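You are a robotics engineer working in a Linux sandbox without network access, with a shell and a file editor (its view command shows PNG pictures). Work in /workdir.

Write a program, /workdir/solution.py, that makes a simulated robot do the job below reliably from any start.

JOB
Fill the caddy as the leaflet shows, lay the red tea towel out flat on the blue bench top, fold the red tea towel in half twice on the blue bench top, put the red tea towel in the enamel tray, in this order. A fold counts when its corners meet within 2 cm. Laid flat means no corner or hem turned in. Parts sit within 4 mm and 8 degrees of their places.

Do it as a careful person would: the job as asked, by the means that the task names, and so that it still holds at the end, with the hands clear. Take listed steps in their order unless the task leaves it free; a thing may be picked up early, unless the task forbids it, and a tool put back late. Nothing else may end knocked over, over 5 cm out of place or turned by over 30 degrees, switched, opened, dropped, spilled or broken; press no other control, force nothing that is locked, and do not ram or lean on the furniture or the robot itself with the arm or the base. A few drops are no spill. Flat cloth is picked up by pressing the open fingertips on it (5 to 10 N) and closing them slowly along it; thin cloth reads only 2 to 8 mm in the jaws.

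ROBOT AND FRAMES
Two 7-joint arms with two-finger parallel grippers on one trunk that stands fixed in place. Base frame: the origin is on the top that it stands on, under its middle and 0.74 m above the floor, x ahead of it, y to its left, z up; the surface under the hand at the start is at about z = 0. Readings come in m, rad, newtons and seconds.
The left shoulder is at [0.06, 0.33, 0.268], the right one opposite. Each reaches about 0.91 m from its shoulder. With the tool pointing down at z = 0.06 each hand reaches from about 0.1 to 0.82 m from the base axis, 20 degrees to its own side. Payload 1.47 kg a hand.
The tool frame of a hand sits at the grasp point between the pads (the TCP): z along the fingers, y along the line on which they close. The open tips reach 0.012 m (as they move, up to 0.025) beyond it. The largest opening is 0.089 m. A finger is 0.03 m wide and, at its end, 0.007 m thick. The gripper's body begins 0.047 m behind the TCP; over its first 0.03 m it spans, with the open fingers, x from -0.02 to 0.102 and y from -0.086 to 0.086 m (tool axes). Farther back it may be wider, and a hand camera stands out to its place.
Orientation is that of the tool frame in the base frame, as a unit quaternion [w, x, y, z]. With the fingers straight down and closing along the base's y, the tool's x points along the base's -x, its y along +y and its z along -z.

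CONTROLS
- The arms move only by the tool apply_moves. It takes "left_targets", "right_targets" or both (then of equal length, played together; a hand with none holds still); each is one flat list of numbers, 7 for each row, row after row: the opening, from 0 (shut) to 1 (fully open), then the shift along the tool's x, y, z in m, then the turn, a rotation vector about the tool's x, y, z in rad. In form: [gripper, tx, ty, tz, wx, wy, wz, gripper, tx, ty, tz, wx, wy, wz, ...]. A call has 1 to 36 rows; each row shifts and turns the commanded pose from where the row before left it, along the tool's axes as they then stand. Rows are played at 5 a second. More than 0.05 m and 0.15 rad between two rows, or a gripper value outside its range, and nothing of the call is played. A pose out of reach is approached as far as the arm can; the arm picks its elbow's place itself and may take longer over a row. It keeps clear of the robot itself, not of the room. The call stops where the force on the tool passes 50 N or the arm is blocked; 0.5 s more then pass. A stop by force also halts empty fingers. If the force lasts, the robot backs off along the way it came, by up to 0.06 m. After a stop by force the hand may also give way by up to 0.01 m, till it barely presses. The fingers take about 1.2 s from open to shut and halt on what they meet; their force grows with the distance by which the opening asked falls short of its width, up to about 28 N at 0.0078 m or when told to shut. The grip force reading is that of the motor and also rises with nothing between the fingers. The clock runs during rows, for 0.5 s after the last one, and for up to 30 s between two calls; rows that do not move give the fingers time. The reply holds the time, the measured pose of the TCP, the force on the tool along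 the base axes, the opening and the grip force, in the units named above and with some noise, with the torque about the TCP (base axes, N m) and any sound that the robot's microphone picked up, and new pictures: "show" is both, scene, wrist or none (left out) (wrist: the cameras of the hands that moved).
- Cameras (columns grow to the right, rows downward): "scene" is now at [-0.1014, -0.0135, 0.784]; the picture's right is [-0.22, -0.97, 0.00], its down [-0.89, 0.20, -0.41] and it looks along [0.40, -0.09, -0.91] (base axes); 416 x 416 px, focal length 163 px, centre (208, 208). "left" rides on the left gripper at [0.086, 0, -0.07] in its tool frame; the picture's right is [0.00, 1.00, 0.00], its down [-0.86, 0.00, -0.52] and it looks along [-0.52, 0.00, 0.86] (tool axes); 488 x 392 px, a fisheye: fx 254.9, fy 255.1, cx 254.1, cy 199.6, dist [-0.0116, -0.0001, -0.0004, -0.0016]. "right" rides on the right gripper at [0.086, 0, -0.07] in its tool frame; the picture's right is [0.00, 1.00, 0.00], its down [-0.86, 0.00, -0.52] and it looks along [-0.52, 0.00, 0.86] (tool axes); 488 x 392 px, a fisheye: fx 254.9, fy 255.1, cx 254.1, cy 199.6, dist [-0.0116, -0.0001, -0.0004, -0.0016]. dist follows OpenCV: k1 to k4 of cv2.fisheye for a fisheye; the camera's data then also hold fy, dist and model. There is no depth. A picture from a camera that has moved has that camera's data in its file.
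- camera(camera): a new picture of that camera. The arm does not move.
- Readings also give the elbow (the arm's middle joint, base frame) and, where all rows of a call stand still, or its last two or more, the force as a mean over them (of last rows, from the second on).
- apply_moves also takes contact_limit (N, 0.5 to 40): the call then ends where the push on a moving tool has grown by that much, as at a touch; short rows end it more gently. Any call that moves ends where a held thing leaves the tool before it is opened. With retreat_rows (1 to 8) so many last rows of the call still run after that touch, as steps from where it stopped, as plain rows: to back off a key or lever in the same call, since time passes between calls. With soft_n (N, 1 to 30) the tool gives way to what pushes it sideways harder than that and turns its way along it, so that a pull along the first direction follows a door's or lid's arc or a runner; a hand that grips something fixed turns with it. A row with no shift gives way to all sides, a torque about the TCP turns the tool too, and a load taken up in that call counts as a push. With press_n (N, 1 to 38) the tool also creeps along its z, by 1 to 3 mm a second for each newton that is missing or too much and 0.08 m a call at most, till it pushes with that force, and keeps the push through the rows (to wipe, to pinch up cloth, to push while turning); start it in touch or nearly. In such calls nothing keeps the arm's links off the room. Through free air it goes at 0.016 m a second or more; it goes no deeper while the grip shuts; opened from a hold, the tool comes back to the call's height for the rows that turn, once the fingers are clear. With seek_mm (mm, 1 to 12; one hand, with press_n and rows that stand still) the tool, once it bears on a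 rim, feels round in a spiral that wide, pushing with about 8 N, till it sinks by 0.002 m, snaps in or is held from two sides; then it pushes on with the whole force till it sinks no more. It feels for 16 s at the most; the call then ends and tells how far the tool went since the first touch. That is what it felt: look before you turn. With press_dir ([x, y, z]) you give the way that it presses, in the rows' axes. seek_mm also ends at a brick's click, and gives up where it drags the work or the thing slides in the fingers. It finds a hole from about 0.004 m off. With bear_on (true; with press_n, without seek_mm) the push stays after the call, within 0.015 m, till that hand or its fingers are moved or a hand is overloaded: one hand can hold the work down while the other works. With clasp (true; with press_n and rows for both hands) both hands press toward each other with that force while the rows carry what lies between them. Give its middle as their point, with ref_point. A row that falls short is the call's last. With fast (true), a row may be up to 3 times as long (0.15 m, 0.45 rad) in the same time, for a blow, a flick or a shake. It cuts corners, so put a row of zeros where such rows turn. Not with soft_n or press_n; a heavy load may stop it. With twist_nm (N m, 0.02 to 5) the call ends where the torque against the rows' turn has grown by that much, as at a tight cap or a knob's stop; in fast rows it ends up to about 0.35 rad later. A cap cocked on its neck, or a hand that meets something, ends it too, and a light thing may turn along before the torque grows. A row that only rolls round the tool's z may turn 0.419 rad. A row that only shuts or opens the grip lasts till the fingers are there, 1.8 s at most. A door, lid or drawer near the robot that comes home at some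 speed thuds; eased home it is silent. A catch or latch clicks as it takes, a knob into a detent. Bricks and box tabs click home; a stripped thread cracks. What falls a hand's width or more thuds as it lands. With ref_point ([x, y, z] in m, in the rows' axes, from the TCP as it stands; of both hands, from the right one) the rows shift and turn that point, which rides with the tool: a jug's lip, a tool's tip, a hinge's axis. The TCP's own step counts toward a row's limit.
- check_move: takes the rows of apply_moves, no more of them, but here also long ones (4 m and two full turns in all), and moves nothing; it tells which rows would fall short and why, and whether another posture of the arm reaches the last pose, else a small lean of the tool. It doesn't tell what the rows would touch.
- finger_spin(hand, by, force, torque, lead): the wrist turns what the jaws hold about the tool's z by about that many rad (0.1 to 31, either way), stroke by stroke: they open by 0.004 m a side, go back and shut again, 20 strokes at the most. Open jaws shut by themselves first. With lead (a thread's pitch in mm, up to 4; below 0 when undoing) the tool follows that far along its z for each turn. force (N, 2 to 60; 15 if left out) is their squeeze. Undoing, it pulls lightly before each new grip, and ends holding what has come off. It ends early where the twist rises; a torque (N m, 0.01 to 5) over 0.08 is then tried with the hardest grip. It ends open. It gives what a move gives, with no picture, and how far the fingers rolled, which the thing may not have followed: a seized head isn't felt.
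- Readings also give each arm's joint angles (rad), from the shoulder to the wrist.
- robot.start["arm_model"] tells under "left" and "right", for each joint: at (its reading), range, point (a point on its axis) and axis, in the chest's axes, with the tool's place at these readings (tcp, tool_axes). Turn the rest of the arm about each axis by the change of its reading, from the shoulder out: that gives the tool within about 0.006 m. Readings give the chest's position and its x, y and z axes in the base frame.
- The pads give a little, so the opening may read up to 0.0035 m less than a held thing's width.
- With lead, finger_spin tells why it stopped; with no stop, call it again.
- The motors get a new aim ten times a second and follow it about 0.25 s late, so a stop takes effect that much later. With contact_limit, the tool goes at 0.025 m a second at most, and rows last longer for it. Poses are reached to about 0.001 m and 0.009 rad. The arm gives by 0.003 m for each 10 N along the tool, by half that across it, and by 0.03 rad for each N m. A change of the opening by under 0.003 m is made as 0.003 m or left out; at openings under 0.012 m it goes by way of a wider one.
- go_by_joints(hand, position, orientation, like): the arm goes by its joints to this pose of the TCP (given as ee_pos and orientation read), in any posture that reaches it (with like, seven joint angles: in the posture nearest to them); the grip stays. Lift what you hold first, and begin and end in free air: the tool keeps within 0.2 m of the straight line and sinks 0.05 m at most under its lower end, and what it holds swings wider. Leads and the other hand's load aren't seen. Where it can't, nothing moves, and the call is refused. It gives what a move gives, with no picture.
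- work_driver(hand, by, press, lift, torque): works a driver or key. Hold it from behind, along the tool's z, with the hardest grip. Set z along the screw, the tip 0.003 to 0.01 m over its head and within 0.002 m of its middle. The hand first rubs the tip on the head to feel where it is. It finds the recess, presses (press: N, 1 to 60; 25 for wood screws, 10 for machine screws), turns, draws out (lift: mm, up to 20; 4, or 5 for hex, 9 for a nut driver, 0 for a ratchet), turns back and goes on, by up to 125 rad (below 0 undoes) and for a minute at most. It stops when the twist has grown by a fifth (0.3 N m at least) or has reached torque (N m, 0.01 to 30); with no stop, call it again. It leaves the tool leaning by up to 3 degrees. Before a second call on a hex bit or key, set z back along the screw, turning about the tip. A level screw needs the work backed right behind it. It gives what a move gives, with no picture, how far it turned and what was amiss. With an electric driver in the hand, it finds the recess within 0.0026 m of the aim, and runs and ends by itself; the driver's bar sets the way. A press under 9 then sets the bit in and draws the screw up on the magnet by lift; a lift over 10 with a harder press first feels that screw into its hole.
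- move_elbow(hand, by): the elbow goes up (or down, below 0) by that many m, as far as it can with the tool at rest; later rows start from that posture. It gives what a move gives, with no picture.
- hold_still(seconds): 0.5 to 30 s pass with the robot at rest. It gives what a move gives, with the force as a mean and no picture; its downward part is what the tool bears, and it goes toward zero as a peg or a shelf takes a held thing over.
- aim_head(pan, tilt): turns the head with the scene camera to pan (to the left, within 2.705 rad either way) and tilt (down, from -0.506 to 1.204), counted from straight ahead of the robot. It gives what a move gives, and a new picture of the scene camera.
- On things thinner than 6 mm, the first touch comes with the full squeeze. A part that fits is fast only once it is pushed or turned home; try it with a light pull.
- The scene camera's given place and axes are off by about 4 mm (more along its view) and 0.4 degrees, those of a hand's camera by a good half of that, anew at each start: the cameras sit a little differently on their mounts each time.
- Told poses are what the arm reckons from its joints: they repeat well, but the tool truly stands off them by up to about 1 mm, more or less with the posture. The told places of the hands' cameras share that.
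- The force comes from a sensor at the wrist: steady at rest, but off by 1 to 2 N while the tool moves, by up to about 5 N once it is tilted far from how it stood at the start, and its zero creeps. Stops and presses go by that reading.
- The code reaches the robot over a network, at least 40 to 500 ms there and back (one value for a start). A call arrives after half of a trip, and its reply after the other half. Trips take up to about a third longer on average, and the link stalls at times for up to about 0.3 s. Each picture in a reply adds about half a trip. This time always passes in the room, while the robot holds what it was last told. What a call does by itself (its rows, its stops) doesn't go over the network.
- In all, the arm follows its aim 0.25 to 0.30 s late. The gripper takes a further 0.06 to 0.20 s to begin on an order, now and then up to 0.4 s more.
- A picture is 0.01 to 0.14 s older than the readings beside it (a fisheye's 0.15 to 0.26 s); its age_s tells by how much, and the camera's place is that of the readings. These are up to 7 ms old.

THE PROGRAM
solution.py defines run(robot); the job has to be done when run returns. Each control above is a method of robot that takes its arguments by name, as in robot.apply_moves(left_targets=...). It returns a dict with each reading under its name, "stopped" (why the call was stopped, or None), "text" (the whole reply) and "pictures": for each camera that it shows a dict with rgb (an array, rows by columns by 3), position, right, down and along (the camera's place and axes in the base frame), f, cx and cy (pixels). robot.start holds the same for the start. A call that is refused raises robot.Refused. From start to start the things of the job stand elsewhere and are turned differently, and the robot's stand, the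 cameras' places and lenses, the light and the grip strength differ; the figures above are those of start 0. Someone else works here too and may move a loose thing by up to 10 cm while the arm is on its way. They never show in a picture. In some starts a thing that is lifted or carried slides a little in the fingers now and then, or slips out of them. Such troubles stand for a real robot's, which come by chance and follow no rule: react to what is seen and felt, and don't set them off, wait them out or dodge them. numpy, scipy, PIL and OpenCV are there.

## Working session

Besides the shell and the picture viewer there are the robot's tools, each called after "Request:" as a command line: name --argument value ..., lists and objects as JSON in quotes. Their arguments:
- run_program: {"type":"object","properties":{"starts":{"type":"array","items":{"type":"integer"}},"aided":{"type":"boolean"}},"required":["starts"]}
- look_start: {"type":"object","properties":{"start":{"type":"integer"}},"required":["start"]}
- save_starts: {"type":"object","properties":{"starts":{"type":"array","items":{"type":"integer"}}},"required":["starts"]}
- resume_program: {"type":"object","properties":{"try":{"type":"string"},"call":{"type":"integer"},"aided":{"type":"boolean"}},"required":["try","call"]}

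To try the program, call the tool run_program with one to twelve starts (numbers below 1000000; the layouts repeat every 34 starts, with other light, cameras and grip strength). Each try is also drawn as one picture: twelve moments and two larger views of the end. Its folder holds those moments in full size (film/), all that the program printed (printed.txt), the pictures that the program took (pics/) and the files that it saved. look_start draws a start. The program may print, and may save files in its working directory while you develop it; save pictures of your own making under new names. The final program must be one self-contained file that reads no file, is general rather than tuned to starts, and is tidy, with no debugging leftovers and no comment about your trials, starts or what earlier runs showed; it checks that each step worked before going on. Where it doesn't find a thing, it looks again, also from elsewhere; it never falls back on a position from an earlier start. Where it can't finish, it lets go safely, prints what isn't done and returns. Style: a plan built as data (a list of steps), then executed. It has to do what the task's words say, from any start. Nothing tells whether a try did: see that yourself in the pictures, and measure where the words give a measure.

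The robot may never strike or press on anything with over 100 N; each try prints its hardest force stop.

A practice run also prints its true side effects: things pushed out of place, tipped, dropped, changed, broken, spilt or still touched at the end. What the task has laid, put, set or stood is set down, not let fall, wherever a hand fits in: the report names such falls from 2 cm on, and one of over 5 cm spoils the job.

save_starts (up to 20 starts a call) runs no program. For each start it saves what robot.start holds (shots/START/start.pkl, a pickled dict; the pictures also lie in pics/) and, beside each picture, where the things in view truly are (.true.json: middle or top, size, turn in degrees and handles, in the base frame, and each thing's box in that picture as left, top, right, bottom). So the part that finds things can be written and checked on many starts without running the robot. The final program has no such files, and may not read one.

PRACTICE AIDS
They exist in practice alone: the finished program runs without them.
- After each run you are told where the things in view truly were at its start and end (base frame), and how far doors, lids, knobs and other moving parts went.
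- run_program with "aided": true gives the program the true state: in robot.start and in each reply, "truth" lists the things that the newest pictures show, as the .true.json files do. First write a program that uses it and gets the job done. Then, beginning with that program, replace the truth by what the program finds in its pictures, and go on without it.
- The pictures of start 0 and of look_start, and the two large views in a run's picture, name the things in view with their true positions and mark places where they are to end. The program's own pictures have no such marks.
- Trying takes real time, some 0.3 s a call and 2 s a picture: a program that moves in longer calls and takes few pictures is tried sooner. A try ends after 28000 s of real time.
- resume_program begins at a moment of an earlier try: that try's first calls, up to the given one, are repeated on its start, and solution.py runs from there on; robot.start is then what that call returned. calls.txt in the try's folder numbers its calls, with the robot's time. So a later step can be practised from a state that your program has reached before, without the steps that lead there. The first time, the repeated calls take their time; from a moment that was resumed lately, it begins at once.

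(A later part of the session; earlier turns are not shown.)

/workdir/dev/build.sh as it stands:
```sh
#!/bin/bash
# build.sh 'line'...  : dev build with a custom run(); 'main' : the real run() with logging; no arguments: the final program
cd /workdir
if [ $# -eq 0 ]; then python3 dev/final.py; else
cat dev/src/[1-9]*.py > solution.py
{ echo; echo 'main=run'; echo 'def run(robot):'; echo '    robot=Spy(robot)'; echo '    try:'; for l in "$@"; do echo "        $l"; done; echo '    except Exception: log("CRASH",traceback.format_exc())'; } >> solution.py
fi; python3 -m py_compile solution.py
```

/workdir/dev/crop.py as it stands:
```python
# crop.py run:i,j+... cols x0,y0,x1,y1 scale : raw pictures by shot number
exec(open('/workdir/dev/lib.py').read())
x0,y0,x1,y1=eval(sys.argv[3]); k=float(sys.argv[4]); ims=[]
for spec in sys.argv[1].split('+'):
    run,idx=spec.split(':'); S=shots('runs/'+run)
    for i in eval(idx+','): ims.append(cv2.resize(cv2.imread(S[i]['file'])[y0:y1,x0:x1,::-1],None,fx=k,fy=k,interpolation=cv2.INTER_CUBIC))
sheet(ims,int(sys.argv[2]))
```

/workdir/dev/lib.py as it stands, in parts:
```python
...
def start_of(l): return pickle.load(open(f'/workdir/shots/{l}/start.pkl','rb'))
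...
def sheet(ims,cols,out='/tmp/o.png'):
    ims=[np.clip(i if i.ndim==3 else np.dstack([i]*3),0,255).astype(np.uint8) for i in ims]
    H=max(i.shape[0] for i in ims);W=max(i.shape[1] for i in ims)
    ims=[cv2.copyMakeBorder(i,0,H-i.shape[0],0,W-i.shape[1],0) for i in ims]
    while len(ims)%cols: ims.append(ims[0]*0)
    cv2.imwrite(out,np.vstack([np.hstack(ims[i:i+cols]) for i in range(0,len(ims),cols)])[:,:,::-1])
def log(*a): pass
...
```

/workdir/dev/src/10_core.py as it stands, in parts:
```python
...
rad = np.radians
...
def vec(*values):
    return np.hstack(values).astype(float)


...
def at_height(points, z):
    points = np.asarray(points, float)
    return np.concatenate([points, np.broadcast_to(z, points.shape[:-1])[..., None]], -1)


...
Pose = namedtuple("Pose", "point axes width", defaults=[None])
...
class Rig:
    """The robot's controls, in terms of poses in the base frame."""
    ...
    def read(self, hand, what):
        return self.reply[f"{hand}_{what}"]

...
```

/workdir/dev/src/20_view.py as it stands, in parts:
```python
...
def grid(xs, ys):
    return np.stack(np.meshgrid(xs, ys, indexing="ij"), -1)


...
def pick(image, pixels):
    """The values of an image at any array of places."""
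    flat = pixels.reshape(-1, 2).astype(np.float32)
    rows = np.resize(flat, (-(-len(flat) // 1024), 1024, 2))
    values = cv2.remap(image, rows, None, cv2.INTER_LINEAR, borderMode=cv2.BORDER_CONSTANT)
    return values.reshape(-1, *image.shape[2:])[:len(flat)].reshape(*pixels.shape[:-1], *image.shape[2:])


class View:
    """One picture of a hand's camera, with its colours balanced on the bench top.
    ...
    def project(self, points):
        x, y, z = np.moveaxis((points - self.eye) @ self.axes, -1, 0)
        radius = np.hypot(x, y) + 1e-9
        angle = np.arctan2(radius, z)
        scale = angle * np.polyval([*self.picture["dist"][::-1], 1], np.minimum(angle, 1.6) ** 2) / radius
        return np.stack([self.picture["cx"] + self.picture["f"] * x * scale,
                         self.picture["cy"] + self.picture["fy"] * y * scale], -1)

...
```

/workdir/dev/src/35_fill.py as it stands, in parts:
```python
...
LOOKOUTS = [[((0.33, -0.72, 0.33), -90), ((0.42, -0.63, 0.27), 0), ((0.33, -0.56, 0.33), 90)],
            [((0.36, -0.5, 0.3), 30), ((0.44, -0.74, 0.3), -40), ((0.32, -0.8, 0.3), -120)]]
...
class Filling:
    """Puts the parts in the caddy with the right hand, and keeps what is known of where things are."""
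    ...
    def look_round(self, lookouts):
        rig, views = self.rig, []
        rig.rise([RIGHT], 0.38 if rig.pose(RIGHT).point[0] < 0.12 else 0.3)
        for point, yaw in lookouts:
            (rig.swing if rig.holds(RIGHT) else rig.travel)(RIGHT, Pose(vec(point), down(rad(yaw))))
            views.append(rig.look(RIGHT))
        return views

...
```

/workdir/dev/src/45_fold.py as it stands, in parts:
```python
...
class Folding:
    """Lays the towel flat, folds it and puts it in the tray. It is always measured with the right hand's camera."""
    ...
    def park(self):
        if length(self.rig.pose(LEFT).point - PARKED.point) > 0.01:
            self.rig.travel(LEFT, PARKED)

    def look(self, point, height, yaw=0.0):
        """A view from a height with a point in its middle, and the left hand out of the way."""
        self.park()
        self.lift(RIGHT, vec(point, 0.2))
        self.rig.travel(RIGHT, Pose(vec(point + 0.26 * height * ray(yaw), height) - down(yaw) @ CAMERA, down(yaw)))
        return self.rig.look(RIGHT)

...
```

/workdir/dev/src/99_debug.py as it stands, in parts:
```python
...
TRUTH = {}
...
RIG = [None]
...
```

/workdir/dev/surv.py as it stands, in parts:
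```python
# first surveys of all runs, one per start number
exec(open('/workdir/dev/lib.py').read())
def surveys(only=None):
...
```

Request:
save_starts --starts '[220,221,222,223,224,225,226,227,228,229,230,231,232,233,234,235,236,237,238,239]'

```text
shots/220: start.pkl, pics/000_scene.true.json, pics/000_right.true.json, pics/000_left.true.json
shots/221: start.pkl, pics/000_scene.true.json, pics/000_right.true.json, pics/000_left.true.json
shots/222: start.pkl, pics/000_scene.true.json, pics/000_right.true.json, pics/000_left.true.json
shots/223: start.pkl, pics/000_scene.true.json, pics/000_right.true.json, pics/000_left.true.json
shots/224: start.pkl, pics/000_scene.true.json, pics/000_right.true.json, pics/000_left.true.json
shots/225: start.pkl, pics/000_scene.true.json, pics/000_right.true.json, pics/000_left.true.json
shots/226: start.pkl, pics/000_scene.true.json, pics/000_right.true.json, pics/000_left.true.json
shots/227: start.pkl, pics/000_scene.true.json, pics/000_right.true.json, pics/000_left.true.json
shots/228: start.pkl, pics/000_scene.true.json, pics/000_right.true.json, pics/000_left.true.json
shots/229: start.pkl, pics/000_scene.true.json, pics/000_right.true.json, pics/000_left.true.json
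shots/230: start.pkl, pics/000_scene.true.json, pics/000_right.true.json, pics/000_left.true.json
shots/231: start.pkl, pics/000_scene.true.json, pics/000_right.true.json, pics/000_left.true.json
shots/232: start.pkl, pics/000_scene.true.json, pics/000_right.true.json, pics/000_left.true.json
shots/233: start.pkl, pics/000_scene.true.json, pics/000_right.true.json, pics/000_left.true.json
shots/234: start.pkl, pics/000_scene.true.json, pics/000_right.true.json, pics/000_left.true.json
shots/235: start.pkl, pics/000_scene.true.json, pics/000_right.true.json, pics/000_left.true.json
shots/236: start.pkl, pics/000_scene.true.json, pics/000_right.true.json, pics/000_left.true.json
shots/237: start.pkl, pics/000_scene.true.json, pics/000_right.true.json, pics/000_left.true.json
shots/238: start.pkl, pics/000_scene.true.json, pics/000_right.true.json, pics/000_left.true.json
shots/239: start.pkl, pics/000_scene.true.json, pics/000_right.true.json, pics/000_left.true.json
```

Request:
save_starts --starts '[240,241,242,243,244,245,246,247,248,249,250,251,252,253,254,255,256,257,258,259]'

```text
shots/240: start.pkl, pics/000_scene.true.json, pics/000_right.true.json, pics/000_left.true.json
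shots/241: start.pkl, pics/000_scene.true.json, pics/000_right.true.json, pics/000_left.true.json
shots/242: start.pkl, pics/000_scene.true.json, pics/000_right.true.json, pics/000_left.true.json
shots/243: start.pkl, pics/000_scene.true.json, pics/000_right.true.json, pics/000_left.true.json
shots/244: start.pkl, pics/000_scene.true.json, pics/000_right.true.json, pics/000_left.true.json
shots/245: start.pkl, pics/000_scene.true.json, pics/000_right.true.json, pics/000_left.true.json
shots/246: start.pkl, pics/000_scene.true.json, pics/000_right.true.json, pics/000_left.true.json
shots/247: start.pkl, pics/000_scene.true.json, pics/000_right.true.json, pics/000_left.true.json
shots/248: start.pkl, pics/000_scene.true.json, pics/000_right.true.json, pics/000_left.true.json
shots/249: start.pkl, pics/000_scene.true.json, pics/000_right.true.json, pics/000_left.true.json
shots/250: start.pkl, pics/000_scene.true.json, pics/000_right.true.json, pics/000_left.true.json
shots/251: start.pkl, pics/000_scene.true.json, pics/000_right.true.json, pics/000_left.true.json
shots/252: start.pkl, pics/000_scene.true.json, pics/000_right.true.json, pics/000_left.true.json
shots/253: start.pkl, pics/000_scene.true.json, pics/000_right.true.json, pics/000_left.true.json
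shots/254: start.pkl, pics/000_scene.true.json, pics/000_right.true.json, pics/000_left.true.json
shots/255: start.pkl, pics/000_scene.true.json, pics/000_right.true.json, pics/000_left.true.json
shots/256: start.pkl, pics/000_scene.true.json, pics/000_right.true.json, pics/000_left.true.json
shots/257: start.pkl, pics/000_scene.true.json, pics/000_right.true.json, pics/000_left.true.json
shots/258: start.pkl, pics/000_scene.true.json, pics/000_right.true.json, pics/000_left.true.json
shots/259: start.pkl, pics/000_scene.true.json, pics/000_right.true.json, pics/000_left.true.json
```

```bash
cd /workdir; python3 - <<'E'
exec(open('/workdir/dev/lib.py').read())
ims=[]
for st in range(200,260):
    im=cv2.resize(cv2.imread('shots/%d/pics/000_scene.png'%st)[105:245,130:390,::-1],None,fx=0.9,fy=0.9,interpolation=cv2.INTER_AREA); cv2.putText(im,str(st),(2,14),0,0.5,(255,0,255),2); ims.append(im)
sheet(ims,6)
E
```

```text
(no output)
```

View /tmp/o.png

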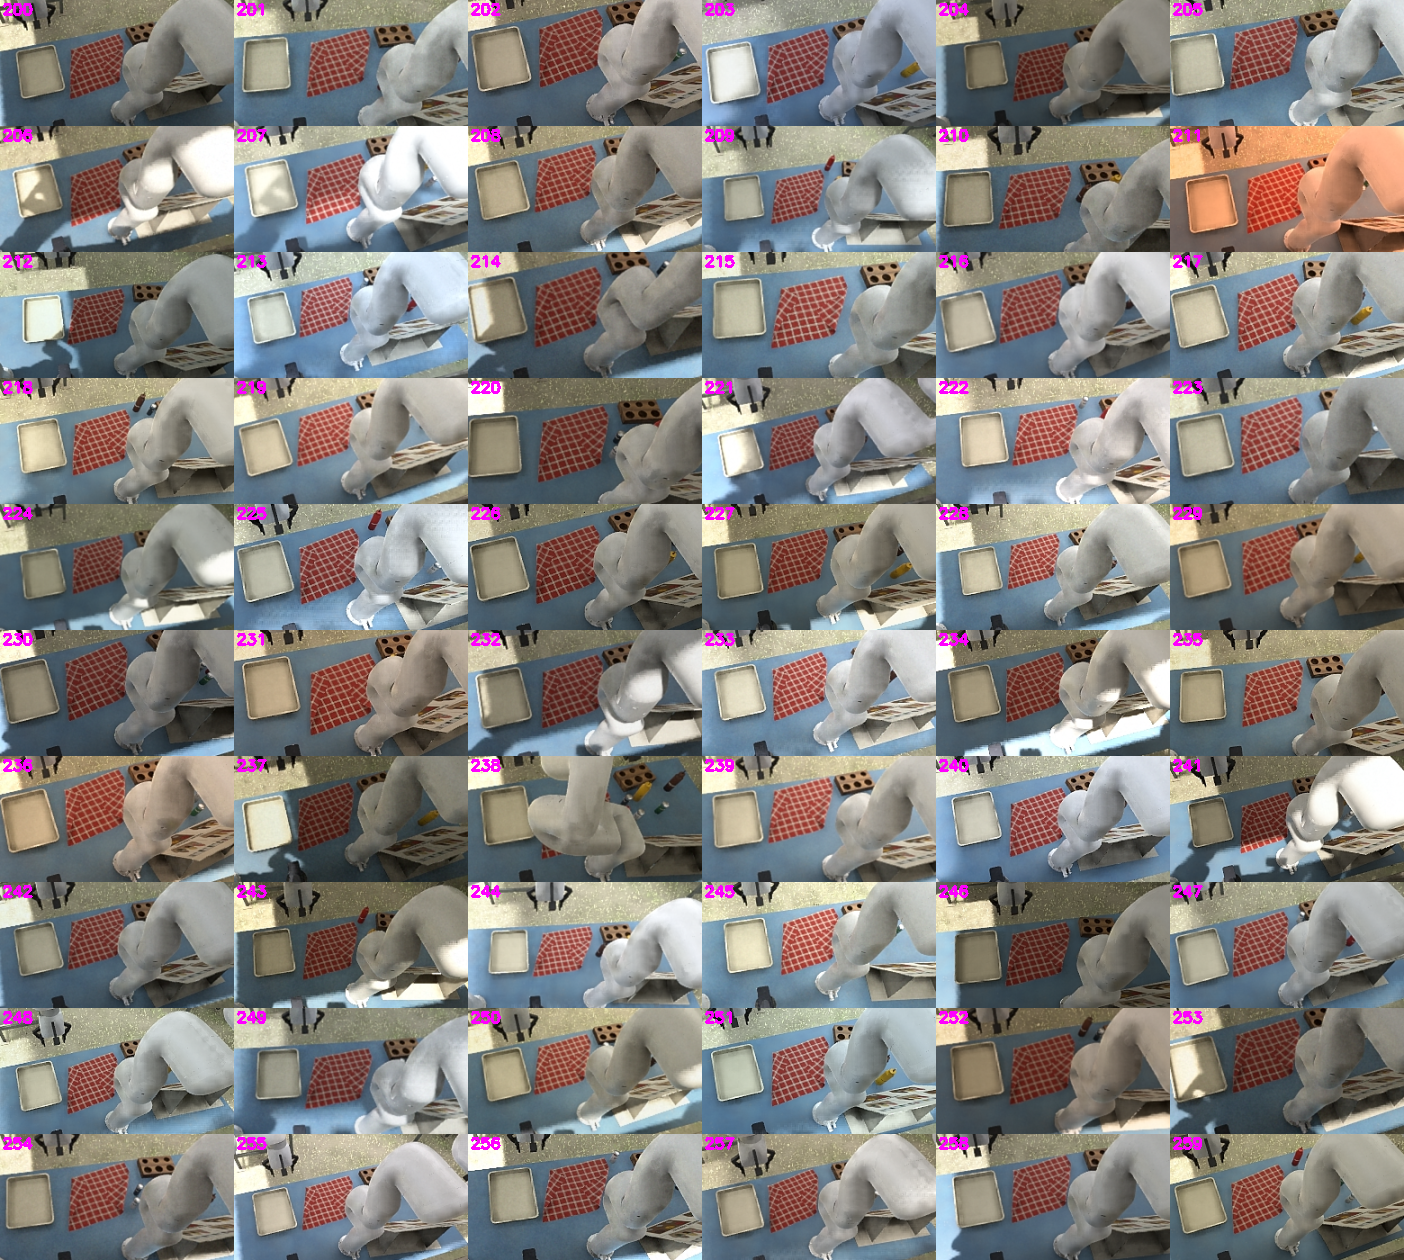

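```bash
cd /workdir; python3 - <<'E'
exec(open('/workdir/dev/lib.py').read())
R=[]
for st in range(200,260):
    s=start_of(st); o=[st]
    for h,area in (('left',((0.25,0.5),(-0.2,0.3))),('right',((0.15,0.4),(-0.9,-0.5)))):
        w,x,y,z=s[h+'_orientation']; v=View(s['pictures'][h],np.zeros(6),Pose(np.array(s[h+'_ee_pos']),Rotation.from_quat([x,y,z,w]).as_matrix(),0.089))
        px=v.project(at_height(grid(np.arange(0.0,0.55,0.01),np.arange(-0.9,0.4,0.01)),0)); c=pick(s['pictures'][h]['rgb'].astype(np.float32),px)[pick(v.free,px)>.5]
        r=np.log((c[:,2]+1)/(c[:,0]+1)); o+=[np.percentile(r,85)]
    R.append(o)
R=np.array(R)
for k in (1,2): i=np.argsort(R[:,k]); print(R[i[:4]][:,[0,k]].round(2).tolist(),R[i[-3:]][:,[0,k]].round(2).tolist())
E
cat > dev/src/97_exp.py <<'E'

def looks(robot):
    rig = Rig(robot); RIG[0] = rig; f = Filling(rig); w = Folding(rig, f); w.park()
    for lookouts in LOOKOUTS: f.look_round(lookouts)
    y = TRUTH['enamel tray']['centre'][1] if 'enamel tray' in TRUTH else 0.05
    w.look(vec(0.38, 0.05), 0.4, rad(90)); w.look(vec(0.39, y), 0.3, rad(90)); w.look(vec(0.53, y - 0.22), 0.25, rad(90)); w.look(vec(0.41, y - 0.35), 0.38)
E
dev/build.sh 'looks(robot)'
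```

```text
[[236.0, 0.21], [204.0, 0.23], [252.0, 0.25], [229.0, 0.25]] [[213.0, 0.49], [201.0, 0.49], [226.0, 0.54]]
[[206.0, 0.19], [235.0, 0.22], [246.0, 0.24], [236.0, 0.26]] [[209.0, 0.46], [207.0, 0.47], [213.0, 0.52]]
```

Request:
run_program --starts '[206,207,211,212,221,232,234,241,243]' --aided true

```text
start 206: the program ran to its end; ended at 33 s after 24 calls; force stops 0; side effects: none; picture: runs/083_start206/film.png
truly, at the start (base frame, m): sauce caddy middle [0.481, -0.634, 0.017], turned 99.0 degrees; tomato sauce bottle middle [0.223, -0.537, 0.065], turned 164.0 degrees; mustard bottle middle [0.32, -0.835, 0.065], turned 127.0 degrees; relish bottle middle [0.25, -0.711, 0.065], turned 68.0 degrees; salt pot middle [0.521, -0.788, 0.035], turned -81.0 degrees; pepper pot middle [0.414, -0.846, 0.035], turned 29.0 degrees; herb pot middle [0.307, -0.634, 0.035], turned -90.0 degrees; red tea towel middle [0.318, -0.291, 0.003], its own corners [[0.39, -0.25, 0.002], [0.133, -0.088, 0.004], [0.307, -0.316, 0.002], [0.498, -0.494, 0.004]], 72% lying open; blue bench top top [0.24, -0.3, 0.0], turned 90.0 degrees; towel tray top [0.395, 0.045, 0.004], turned 90.0 degrees; leaflet middle [0.069, -0.622, 0.133], turned 87.0 degrees; enamel tray middle [0.395, 0.045, 0.015], turned 90.0 degrees
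truly, at the end (base frame, m): sauce caddy middle [0.481, -0.634, 0.017], turned 99.0 degrees; tomato sauce bottle middle [0.223, -0.537, 0.065], turned 164.0 degrees; mustard bottle middle [0.32, -0.835, 0.065], turned 127.0 degrees; relish bottle middle [0.25, -0.711, 0.065], turned 68.0 degrees; salt pot middle [0.521, -0.788, 0.035], turned -81.0 degrees; pepper pot middle [0.414, -0.846, 0.035], turned 29.0 degrees; herb pot middle [0.307, -0.634, 0.035], turned -90.0 degrees; red tea towel middle [0.318, -0.291, 0.003], its own corners [[0.39, -0.25, 0.002], [0.133, -0.088, 0.004], [0.307, -0.316, 0.002], [0.498, -0.494, 0.004]], 72% lying open; blue bench top top [0.24, -0.3, 0.0], turned 90.0 degrees; towel tray top [0.395, 0.045, 0.004], turned 90.0 degrees

start 207: the program ran to its end; ended at 38 s after 24 calls; force stops 0; side effects: none; picture: runs/083_start207/film.png
truly, at the start (base frame, m): sauce caddy middle [0.506, -0.653, 0.017], turned 86.0 degrees; tomato sauce bottle middle [0.224, -0.671, 0.065], turned -95.0 degrees; mustard bottle middle [0.308, -0.792, 0.065], turned -123.0 degrees; relish bottle middle [0.15, -0.44, 0.065], turned -43.0 degrees; salt pot middle [0.212, -0.778, 0.035], turned -10.0 degrees; pepper pot middle [0.39, -0.646, 0.035], turned -39.0 degrees; herb pot middle [0.352, -0.578, 0.035], turned -52.0 degrees; red tea towel middle [0.331, -0.295, 0.003], its own corners [[0.404, -0.256, 0.002], [0.152, -0.087, 0.004], [0.318, -0.319, 0.002], [0.505, -0.503, 0.004]], 72% lying open; blue bench top top [0.24, -0.3, 0.0], turned 90.0 degrees; towel tray top [0.395, 0.045, 0.004], turned 90.0 degrees; enamel tray middle [0.395, 0.045, 0.015], turned 90.0 degrees; leaflet middle [0.017, -0.722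, 0.133], turned 94.0 degrees
truly, at the end (base frame, m): sauce caddy middle [0.506, -0.653, 0.017], turned 86.0 degrees; tomato sauce bottle middle [0.224, -0.671, 0.065], turned -95.0 degrees; mustard bottle middle [0.308, -0.792, 0.065], turned -123.0 degrees; relish bottle middle [0.15, -0.44, 0.065], turned -43.0 degrees; salt pot middle [0.212, -0.778, 0.035], turned -10.0 degrees; pepper pot middle [0.39, -0.646, 0.035], turned -39.0 degrees; herb pot middle [0.352, -0.578, 0.035], turned -52.0 degrees; red tea towel middle [0.331, -0.295, 0.003], its own corners [[0.404, -0.256, 0.002], [0.152, -0.087, 0.004], [0.318, -0.319, 0.002], [0.505, -0.503, 0.004]], 72% lying open; blue bench top top [0.24, -0.3, 0.0], turned 90.0 degrees; towel tray top [0.395, 0.045, 0.004], turned 90.0 degrees

start 211: the program ran to its end; ended at 41 s after 24 calls; force stops 0; side effects: none; picture: runs/083_start211/film.png
truly, at the start (base frame, m): sauce caddy middle [0.444, -0.643, 0.017], turned 94.0 degrees; tomato sauce bottle middle [0.12, -0.469, 0.065], turned 68.0 degrees; mustard bottle middle [0.255, -0.62, 0.065], turned 156.0 degrees; relish bottle middle [0.319, -0.547, 0.065], turned -94.0 degrees; salt pot middle [0.245, -0.727, 0.035], turned -84.0 degrees; pepper pot middle [0.351, -0.806, 0.035], turned -82.0 degrees; herb pot middle [0.281, -0.791, 0.035], turned -73.0 degrees; red tea towel middle [0.333, -0.303, 0.003], its own corners [[0.404, -0.261, 0.002], [0.143, -0.106, 0.004], [0.321, -0.329, 0.002], [0.518, -0.502, 0.004]], 72% lying open; blue bench top top [0.19, -0.3, 0.0], turned 90.0 degrees; towel tray top [0.345, 0.045, 0.004], turned 90.0 degrees; enamel tray middle [0.345, 0.045, 0.015], turned 90.0 degrees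; leaflet middle [0.001, -0.74, 0.133], turned 83.0 degrees
truly, at the end (base frame, m): sauce caddy middle [0.444, -0.643, 0.017], turned 94.0 degrees; tomato sauce bottle middle [0.12, -0.469, 0.065], turned 68.0 degrees; mustard bottle middle [0.255, -0.62, 0.065], turned 156.0 degrees; relish bottle middle [0.319, -0.547, 0.065], turned -94.0 degrees; salt pot middle [0.245, -0.727, 0.035], turned -84.0 degrees; pepper pot middle [0.351, -0.806, 0.035], turned -82.0 degrees; herb pot middle [0.281, -0.791, 0.035], turned -73.0 degrees; red tea towel middle [0.333, -0.303, 0.003], its own corners [[0.404, -0.261, 0.002], [0.143, -0.106, 0.004], [0.321, -0.329, 0.002], [0.518, -0.502, 0.004]], 72% lying open; blue bench top top [0.19, -0.3, 0.0], turned 90.0 degrees; towel tray top [0.345, 0.045, 0.004], turned 90.0 degrees

start 212: the program ran to its end; ended at 40 s after 24 calls; force stops 0; side effects: none; picture: runs/083_start212/film.png
truly, at the start (base frame, m): sauce caddy middle [0.497, -0.597, 0.017], turned 80.0 degrees; tomato sauce bottle middle [0.313, -0.524, 0.065], turned 45.0 degrees; mustard bottle middle [0.506, -0.747, 0.065], turned 3.0 degrees; relish bottle middle [0.317, -0.663, 0.065], turned -166.0 degrees; salt pot middle [0.327, -0.446, 0.035], turned 15.0 degrees; pepper pot middle [0.317, -0.784, 0.035], turned 1.0 degrees; herb pot middle [0.346, -0.59, 0.035], turned 75.0 degrees; red tea towel middle [0.395, -0.236, 0.003], its own corners [[0.467, -0.195, 0.002], [0.21, -0.034, 0.004], [0.384, -0.262, 0.002], [0.576, -0.439, 0.004]], 72% lying open; blue bench top top [0.24, -0.25, 0.0], turned 90.0 degrees; towel tray top [0.395, 0.095, 0.004], turned 90.0 degrees; leaflet middle [0.025, -0.635, 0.133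], turned 94.0 degrees; enamel tray middle [0.395, 0.095, 0.015], turned 90.0 degrees
truly, at the end (base frame, m): sauce caddy middle [0.497, -0.597, 0.017], turned 80.0 degrees; tomato sauce bottle middle [0.313, -0.524, 0.065], turned 45.0 degrees; mustard bottle middle [0.506, -0.747, 0.065], turned 3.0 degrees; relish bottle middle [0.317, -0.663, 0.065], turned -166.0 degrees; salt pot middle [0.327, -0.446, 0.035], turned 15.0 degrees; pepper pot middle [0.317, -0.784, 0.035], turned 1.0 degrees; herb pot middle [0.346, -0.59, 0.035], turned 75.0 degrees; red tea towel middle [0.395, -0.236, 0.003], its own corners [[0.467, -0.195, 0.002], [0.21, -0.034, 0.004], [0.384, -0.262, 0.002], [0.576, -0.439, 0.004]], 72% lying open; blue bench top top [0.24, -0.25, 0.0], turned 90.0 degrees; towel tray top [0.395, 0.095, 0.004], turned 90.0 degrees

start 221: the program ran to its end; ended at 31 s after 24 calls; force stops 0; side effects: none; picture: runs/083_start221/film.png
truly, at the start (base frame, m): sauce caddy middle [0.491, -0.7, 0.017], turned 91.0 degrees; tomato sauce bottle middle [0.237, -0.474, 0.065], turned 1.0 degrees; mustard bottle middle [0.316, -0.602, 0.065], turned -119.0 degrees; relish bottle middle [0.221, -0.671, 0.065], turned 163.0 degrees; salt pot middle [0.287, -0.844, 0.035], turned 158.0 degrees; pepper pot middle [0.347, -0.791, 0.035], turned -107.0 degrees; herb pot middle [0.311, -0.69, 0.035], turned 20.0 degrees; red tea towel middle [0.389, -0.313, 0.003], its own corners [[0.463, -0.278, 0.002], [0.221, -0.096, 0.004], [0.375, -0.337, 0.002], [0.552, -0.53, 0.004]], 72% lying open; blue bench top top [0.24, -0.3, 0.0], turned 90.0 degrees; towel tray top [0.395, 0.045, 0.004], turned 90.0 degrees; leaflet middle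 [0.033, -0.635, 0.133], turned 82.0 degrees; enamel tray middle [0.395, 0.045, 0.015], turned 90.0 degrees
truly, at the end (base frame, m): sauce caddy middle [0.491, -0.7, 0.017], turned 91.0 degrees; tomato sauce bottle middle [0.237, -0.474, 0.065], turned 1.0 degrees; mustard bottle middle [0.316, -0.602, 0.065], turned -119.0 degrees; relish bottle middle [0.221, -0.671, 0.065], turned 163.0 degrees; salt pot middle [0.287, -0.844, 0.035], turned 158.0 degrees; pepper pot middle [0.347, -0.791, 0.035], turned -107.0 degrees; herb pot middle [0.311, -0.69, 0.035], turned 20.0 degrees; red tea towel middle [0.389, -0.313, 0.003], its own corners [[0.463, -0.278, 0.002], [0.221, -0.096, 0.004], [0.375, -0.337, 0.002], [0.552, -0.53, 0.004]], 72% lying open; blue bench top top [0.24, -0.3, 0.0], turned 90.0 degrees; towel tray top [0.395, 0.045, 0.004], turned 90.0 degrees

start 232: the program ran to its end; ended at 32 s after 24 calls; force stops 0; side effects: none; picture: runs/083_start232/film.png
truly, at the start (base frame, m): sauce caddy middle [0.49, -0.637, 0.017], turned 95.0 degrees; tomato sauce bottle middle [0.285, -0.61, 0.065], turned -142.0 degrees; mustard bottle middle [0.362, -0.716, 0.065], turned -14.0 degrees; relish bottle middle [0.287, -0.695, 0.065], turned -72.0 degrees; salt pot middle [0.402, -0.806, 0.035], turned 136.0 degrees; pepper pot middle [0.305, -0.512, 0.035], turned -87.0 degrees; herb pot middle [0.374, -0.585, 0.035], turned -122.0 degrees; red tea towel middle [0.373, -0.308, 0.003], its own corners [[0.445, -0.269, 0.002], [0.19, -0.104, 0.004], [0.361, -0.333, 0.002], [0.551, -0.513, 0.004]], 72% lying open; blue bench top top [0.24, -0.3, 0.0], turned 90.0 degrees; towel tray top [0.395, 0.045, 0.004], turned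 90.0 degrees; leaflet middle [0.072, -0.689, 0.133], turned 81.0 degrees; enamel tray middle [0.395, 0.045, 0.015], turned 90.0 degrees
truly, at the end (base frame, m): sauce caddy middle [0.49, -0.637, 0.017], turned 95.0 degrees; tomato sauce bottle middle [0.285, -0.61, 0.065], turned -142.0 degrees; mustard bottle middle [0.362, -0.716, 0.065], turned -14.0 degrees; relish bottle middle [0.287, -0.695, 0.065], turned -72.0 degrees; salt pot middle [0.402, -0.806, 0.035], turned 136.0 degrees; pepper pot middle [0.305, -0.512, 0.035], turned -87.0 degrees; herb pot middle [0.374, -0.585, 0.035], turned -122.0 degrees; red tea towel middle [0.373, -0.308, 0.003], its own corners [[0.445, -0.269, 0.002], [0.19, -0.104, 0.004], [0.361, -0.333, 0.002], [0.551, -0.513, 0.004]], 72% lying open; blue bench top top [0.24, -0.3, 0.0], turned 90.0 degrees; towel tray top [0.395, 0.045, 0.004], turned 90.0 degrees

start 234: the program ran to its end; ended at 33 s after 24 calls; force stops 0; side effects: none; picture: runs/083_start234/film.png
truly, at the start (base frame, m): sauce caddy middle [0.513, -0.635, 0.017], turned 94.0 degrees; tomato sauce bottle middle [0.349, -0.543, 0.065], turned -131.0 degrees; mustard bottle middle [0.249, -0.613, 0.065], turned 166.0 degrees; relish bottle middle [0.284, -0.691, 0.065], turned -81.0 degrees; salt pot middle [0.432, -0.825, 0.035], turned 125.0 degrees; pepper pot middle [0.366, -0.624, 0.035], turned -82.0 degrees; herb pot middle [0.382, -0.702, 0.035], turned 155.0 degrees; red tea towel middle [0.377, -0.287, 0.003], its own corners [[0.45, -0.245, 0.002], [0.192, -0.085, 0.004], [0.365, -0.313, 0.002], [0.558, -0.49, 0.004]], 72% lying open; blue bench top top [0.24, -0.3, 0.0], turned 90.0 degrees; towel tray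 top [0.395, 0.045, 0.004], turned 90.0 degrees; leaflet middle [0.087, -0.652, 0.133], turned 91.0 degrees; enamel tray middle [0.395, 0.045, 0.015], turned 90.0 degrees
truly, at the end (base frame, m): sauce caddy middle [0.513, -0.635, 0.017], turned 94.0 degrees; tomato sauce bottle middle [0.349, -0.543, 0.065], turned -131.0 degrees; mustard bottle middle [0.249, -0.613, 0.065], turned 166.0 degrees; relish bottle middle [0.284, -0.691, 0.065], turned -81.0 degrees; salt pot middle [0.432, -0.825, 0.035], turned 125.0 degrees; pepper pot middle [0.366, -0.624, 0.035], turned -82.0 degrees; herb pot middle [0.382, -0.702, 0.035], turned 155.0 degrees; red tea towel middle [0.377, -0.287, 0.003], its own corners [[0.45, -0.245, 0.002], [0.192, -0.085, 0.004], [0.365, -0.313, 0.002], [0.558, -0.49, 0.004]], 72% lying open; blue bench top top [0.24, -0.3, 0.0], turned 90.0 degrees; towel tray top [0.395, 0.045, 0.004], turned 90.0 degrees

start 241: the program ran to its end; ended at 36 s after 24 calls; force stops 0; side effects: none; picture: runs/083_start241/film.png
truly, at the start (base frame, m): sauce caddy middle [0.506, -0.653, 0.017], turned 86.0 degrees; tomato sauce bottle middle [0.224, -0.671, 0.065], turned -95.0 degrees; mustard bottle middle [0.308, -0.792, 0.065], turned -123.0 degrees; relish bottle middle [0.15, -0.44, 0.065], turned -43.0 degrees; salt pot middle [0.212, -0.778, 0.035], turned -10.0 degrees; pepper pot middle [0.39, -0.646, 0.035], turned -39.0 degrees; herb pot middle [0.352, -0.578, 0.035], turned -52.0 degrees; red tea towel middle [0.331, -0.295, 0.003], its own corners [[0.404, -0.256, 0.002], [0.152, -0.087, 0.004], [0.318, -0.319, 0.002], [0.505, -0.503, 0.004]], 72% lying open; blue bench top top [0.24, -0.3, 0.0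], turned 90.0 degrees; towel tray top [0.395, 0.045, 0.004], turned 90.0 degrees; leaflet middle [0.017, -0.722, 0.133], turned 94.0 degrees; enamel tray middle [0.395, 0.045, 0.015], turned 90.0 degrees
truly, at the end (base frame, m): sauce caddy middle [0.506, -0.653, 0.017], turned 86.0 degrees; tomato sauce bottle middle [0.224, -0.671, 0.065], turned -95.0 degrees; mustard bottle middle [0.308, -0.792, 0.065], turned -123.0 degrees; relish bottle middle [0.15, -0.44, 0.065], turned -43.0 degrees; salt pot middle [0.212, -0.778, 0.035], turned -10.0 degrees; pepper pot middle [0.39, -0.646, 0.035], turned -39.0 degrees; herb pot middle [0.352, -0.578, 0.035], turned -52.0 degrees; red tea towel middle [0.331, -0.295, 0.003], its own corners [[0.404, -0.256, 0.002], [0.152, -0.087, 0.004], [0.318, -0.319, 0.002], [0.505, -0.503, 0.004]], 72% lying open; blue bench top top [0.24, -0.3, 0.0], turned 90.0 degrees; towel tray top [0.395, 0.045, 0.004], turned 90.0 degrees

start 243: the program ran to its end; ended at 33 s after 24 calls; force stops 0; side effects: none; picture: runs/083_start243/film.png
truly, at the start (base frame, m): sauce caddy middle [0.489, -0.702, 0.017], turned 72.0 degrees; tomato sauce bottle middle [0.545, -0.511, 0.065], turned 68.0 degrees; mustard bottle middle [0.377, -0.495, 0.065], turned -7.0 degrees; relish bottle middle [0.251, -0.675, 0.065], turned 42.0 degrees; salt pot middle [0.307, -0.471, 0.035], turned 157.0 degrees; pepper pot middle [0.173, -0.419, 0.035], turned -152.0 degrees; herb pot middle [0.357, -0.771, 0.035], turned 91.0 degrees; red tea towel middle [0.373, -0.258, 0.003], its own corners [[0.445, -0.219, 0.002], [0.19, -0.054, 0.004], [0.361, -0.283, 0.002], [0.551, -0.463, 0.004]], 72% lying open; blue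 bench top top [0.24, -0.25, 0.0], turned 90.0 degrees; towel tray top [0.395, 0.095, 0.004], turned 90.0 degrees; leaflet middle [0.065, -0.679, 0.133], turned 81.0 degrees; enamel tray middle [0.395, 0.095, 0.015], turned 90.0 degrees
truly, at the end (base frame, m): sauce caddy middle [0.489, -0.702, 0.017], turned 72.0 degrees; tomato sauce bottle middle [0.545, -0.511, 0.065], turned 68.0 degrees; mustard bottle middle [0.377, -0.495, 0.065], turned -7.0 degrees; relish bottle middle [0.251, -0.675, 0.065], turned 42.0 degrees; salt pot middle [0.307, -0.471, 0.035], turned 157.0 degrees; pepper pot middle [0.173, -0.419, 0.035], turned -152.0 degrees; herb pot middle [0.357, -0.771, 0.035], turned 91.0 degrees; red tea towel middle [0.373, -0.258, 0.003], its own corners [[0.445, -0.219, 0.002], [0.19, -0.054, 0.004], [0.361, -0.283, 0.002], [0.551, -0.463, 0.004]], 72% lying open; blue bench top top [0.24, -0.25, 0.0], turned 90.0 degrees; towel tray top [0.395, 0.095, 0.004], turned 90.0 degrees
```

```bash
cd /workdir; python3 dev/crop.py 080_start206:0,1,7,9+080_start207:0,1,7,9+080_start211:0,1,7,9+080_start232:0,1,7,9+080_start241:0,1,7,9 4 0,0,488,330 0.7
```

```text
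Traceback (most recent call last):
  File "/workdir/dev/crop.py", line 5, in <module>
    run,idx=spec.split(':'); S=shots('runs/'+run)
                               ~~~~~^^^^^^^^^^^^^
  File "<string>", line 10, in shots
FileNotFoundError: [Errno 2] No such file or directory: 'runs/080_start206/shots.pkl'
```

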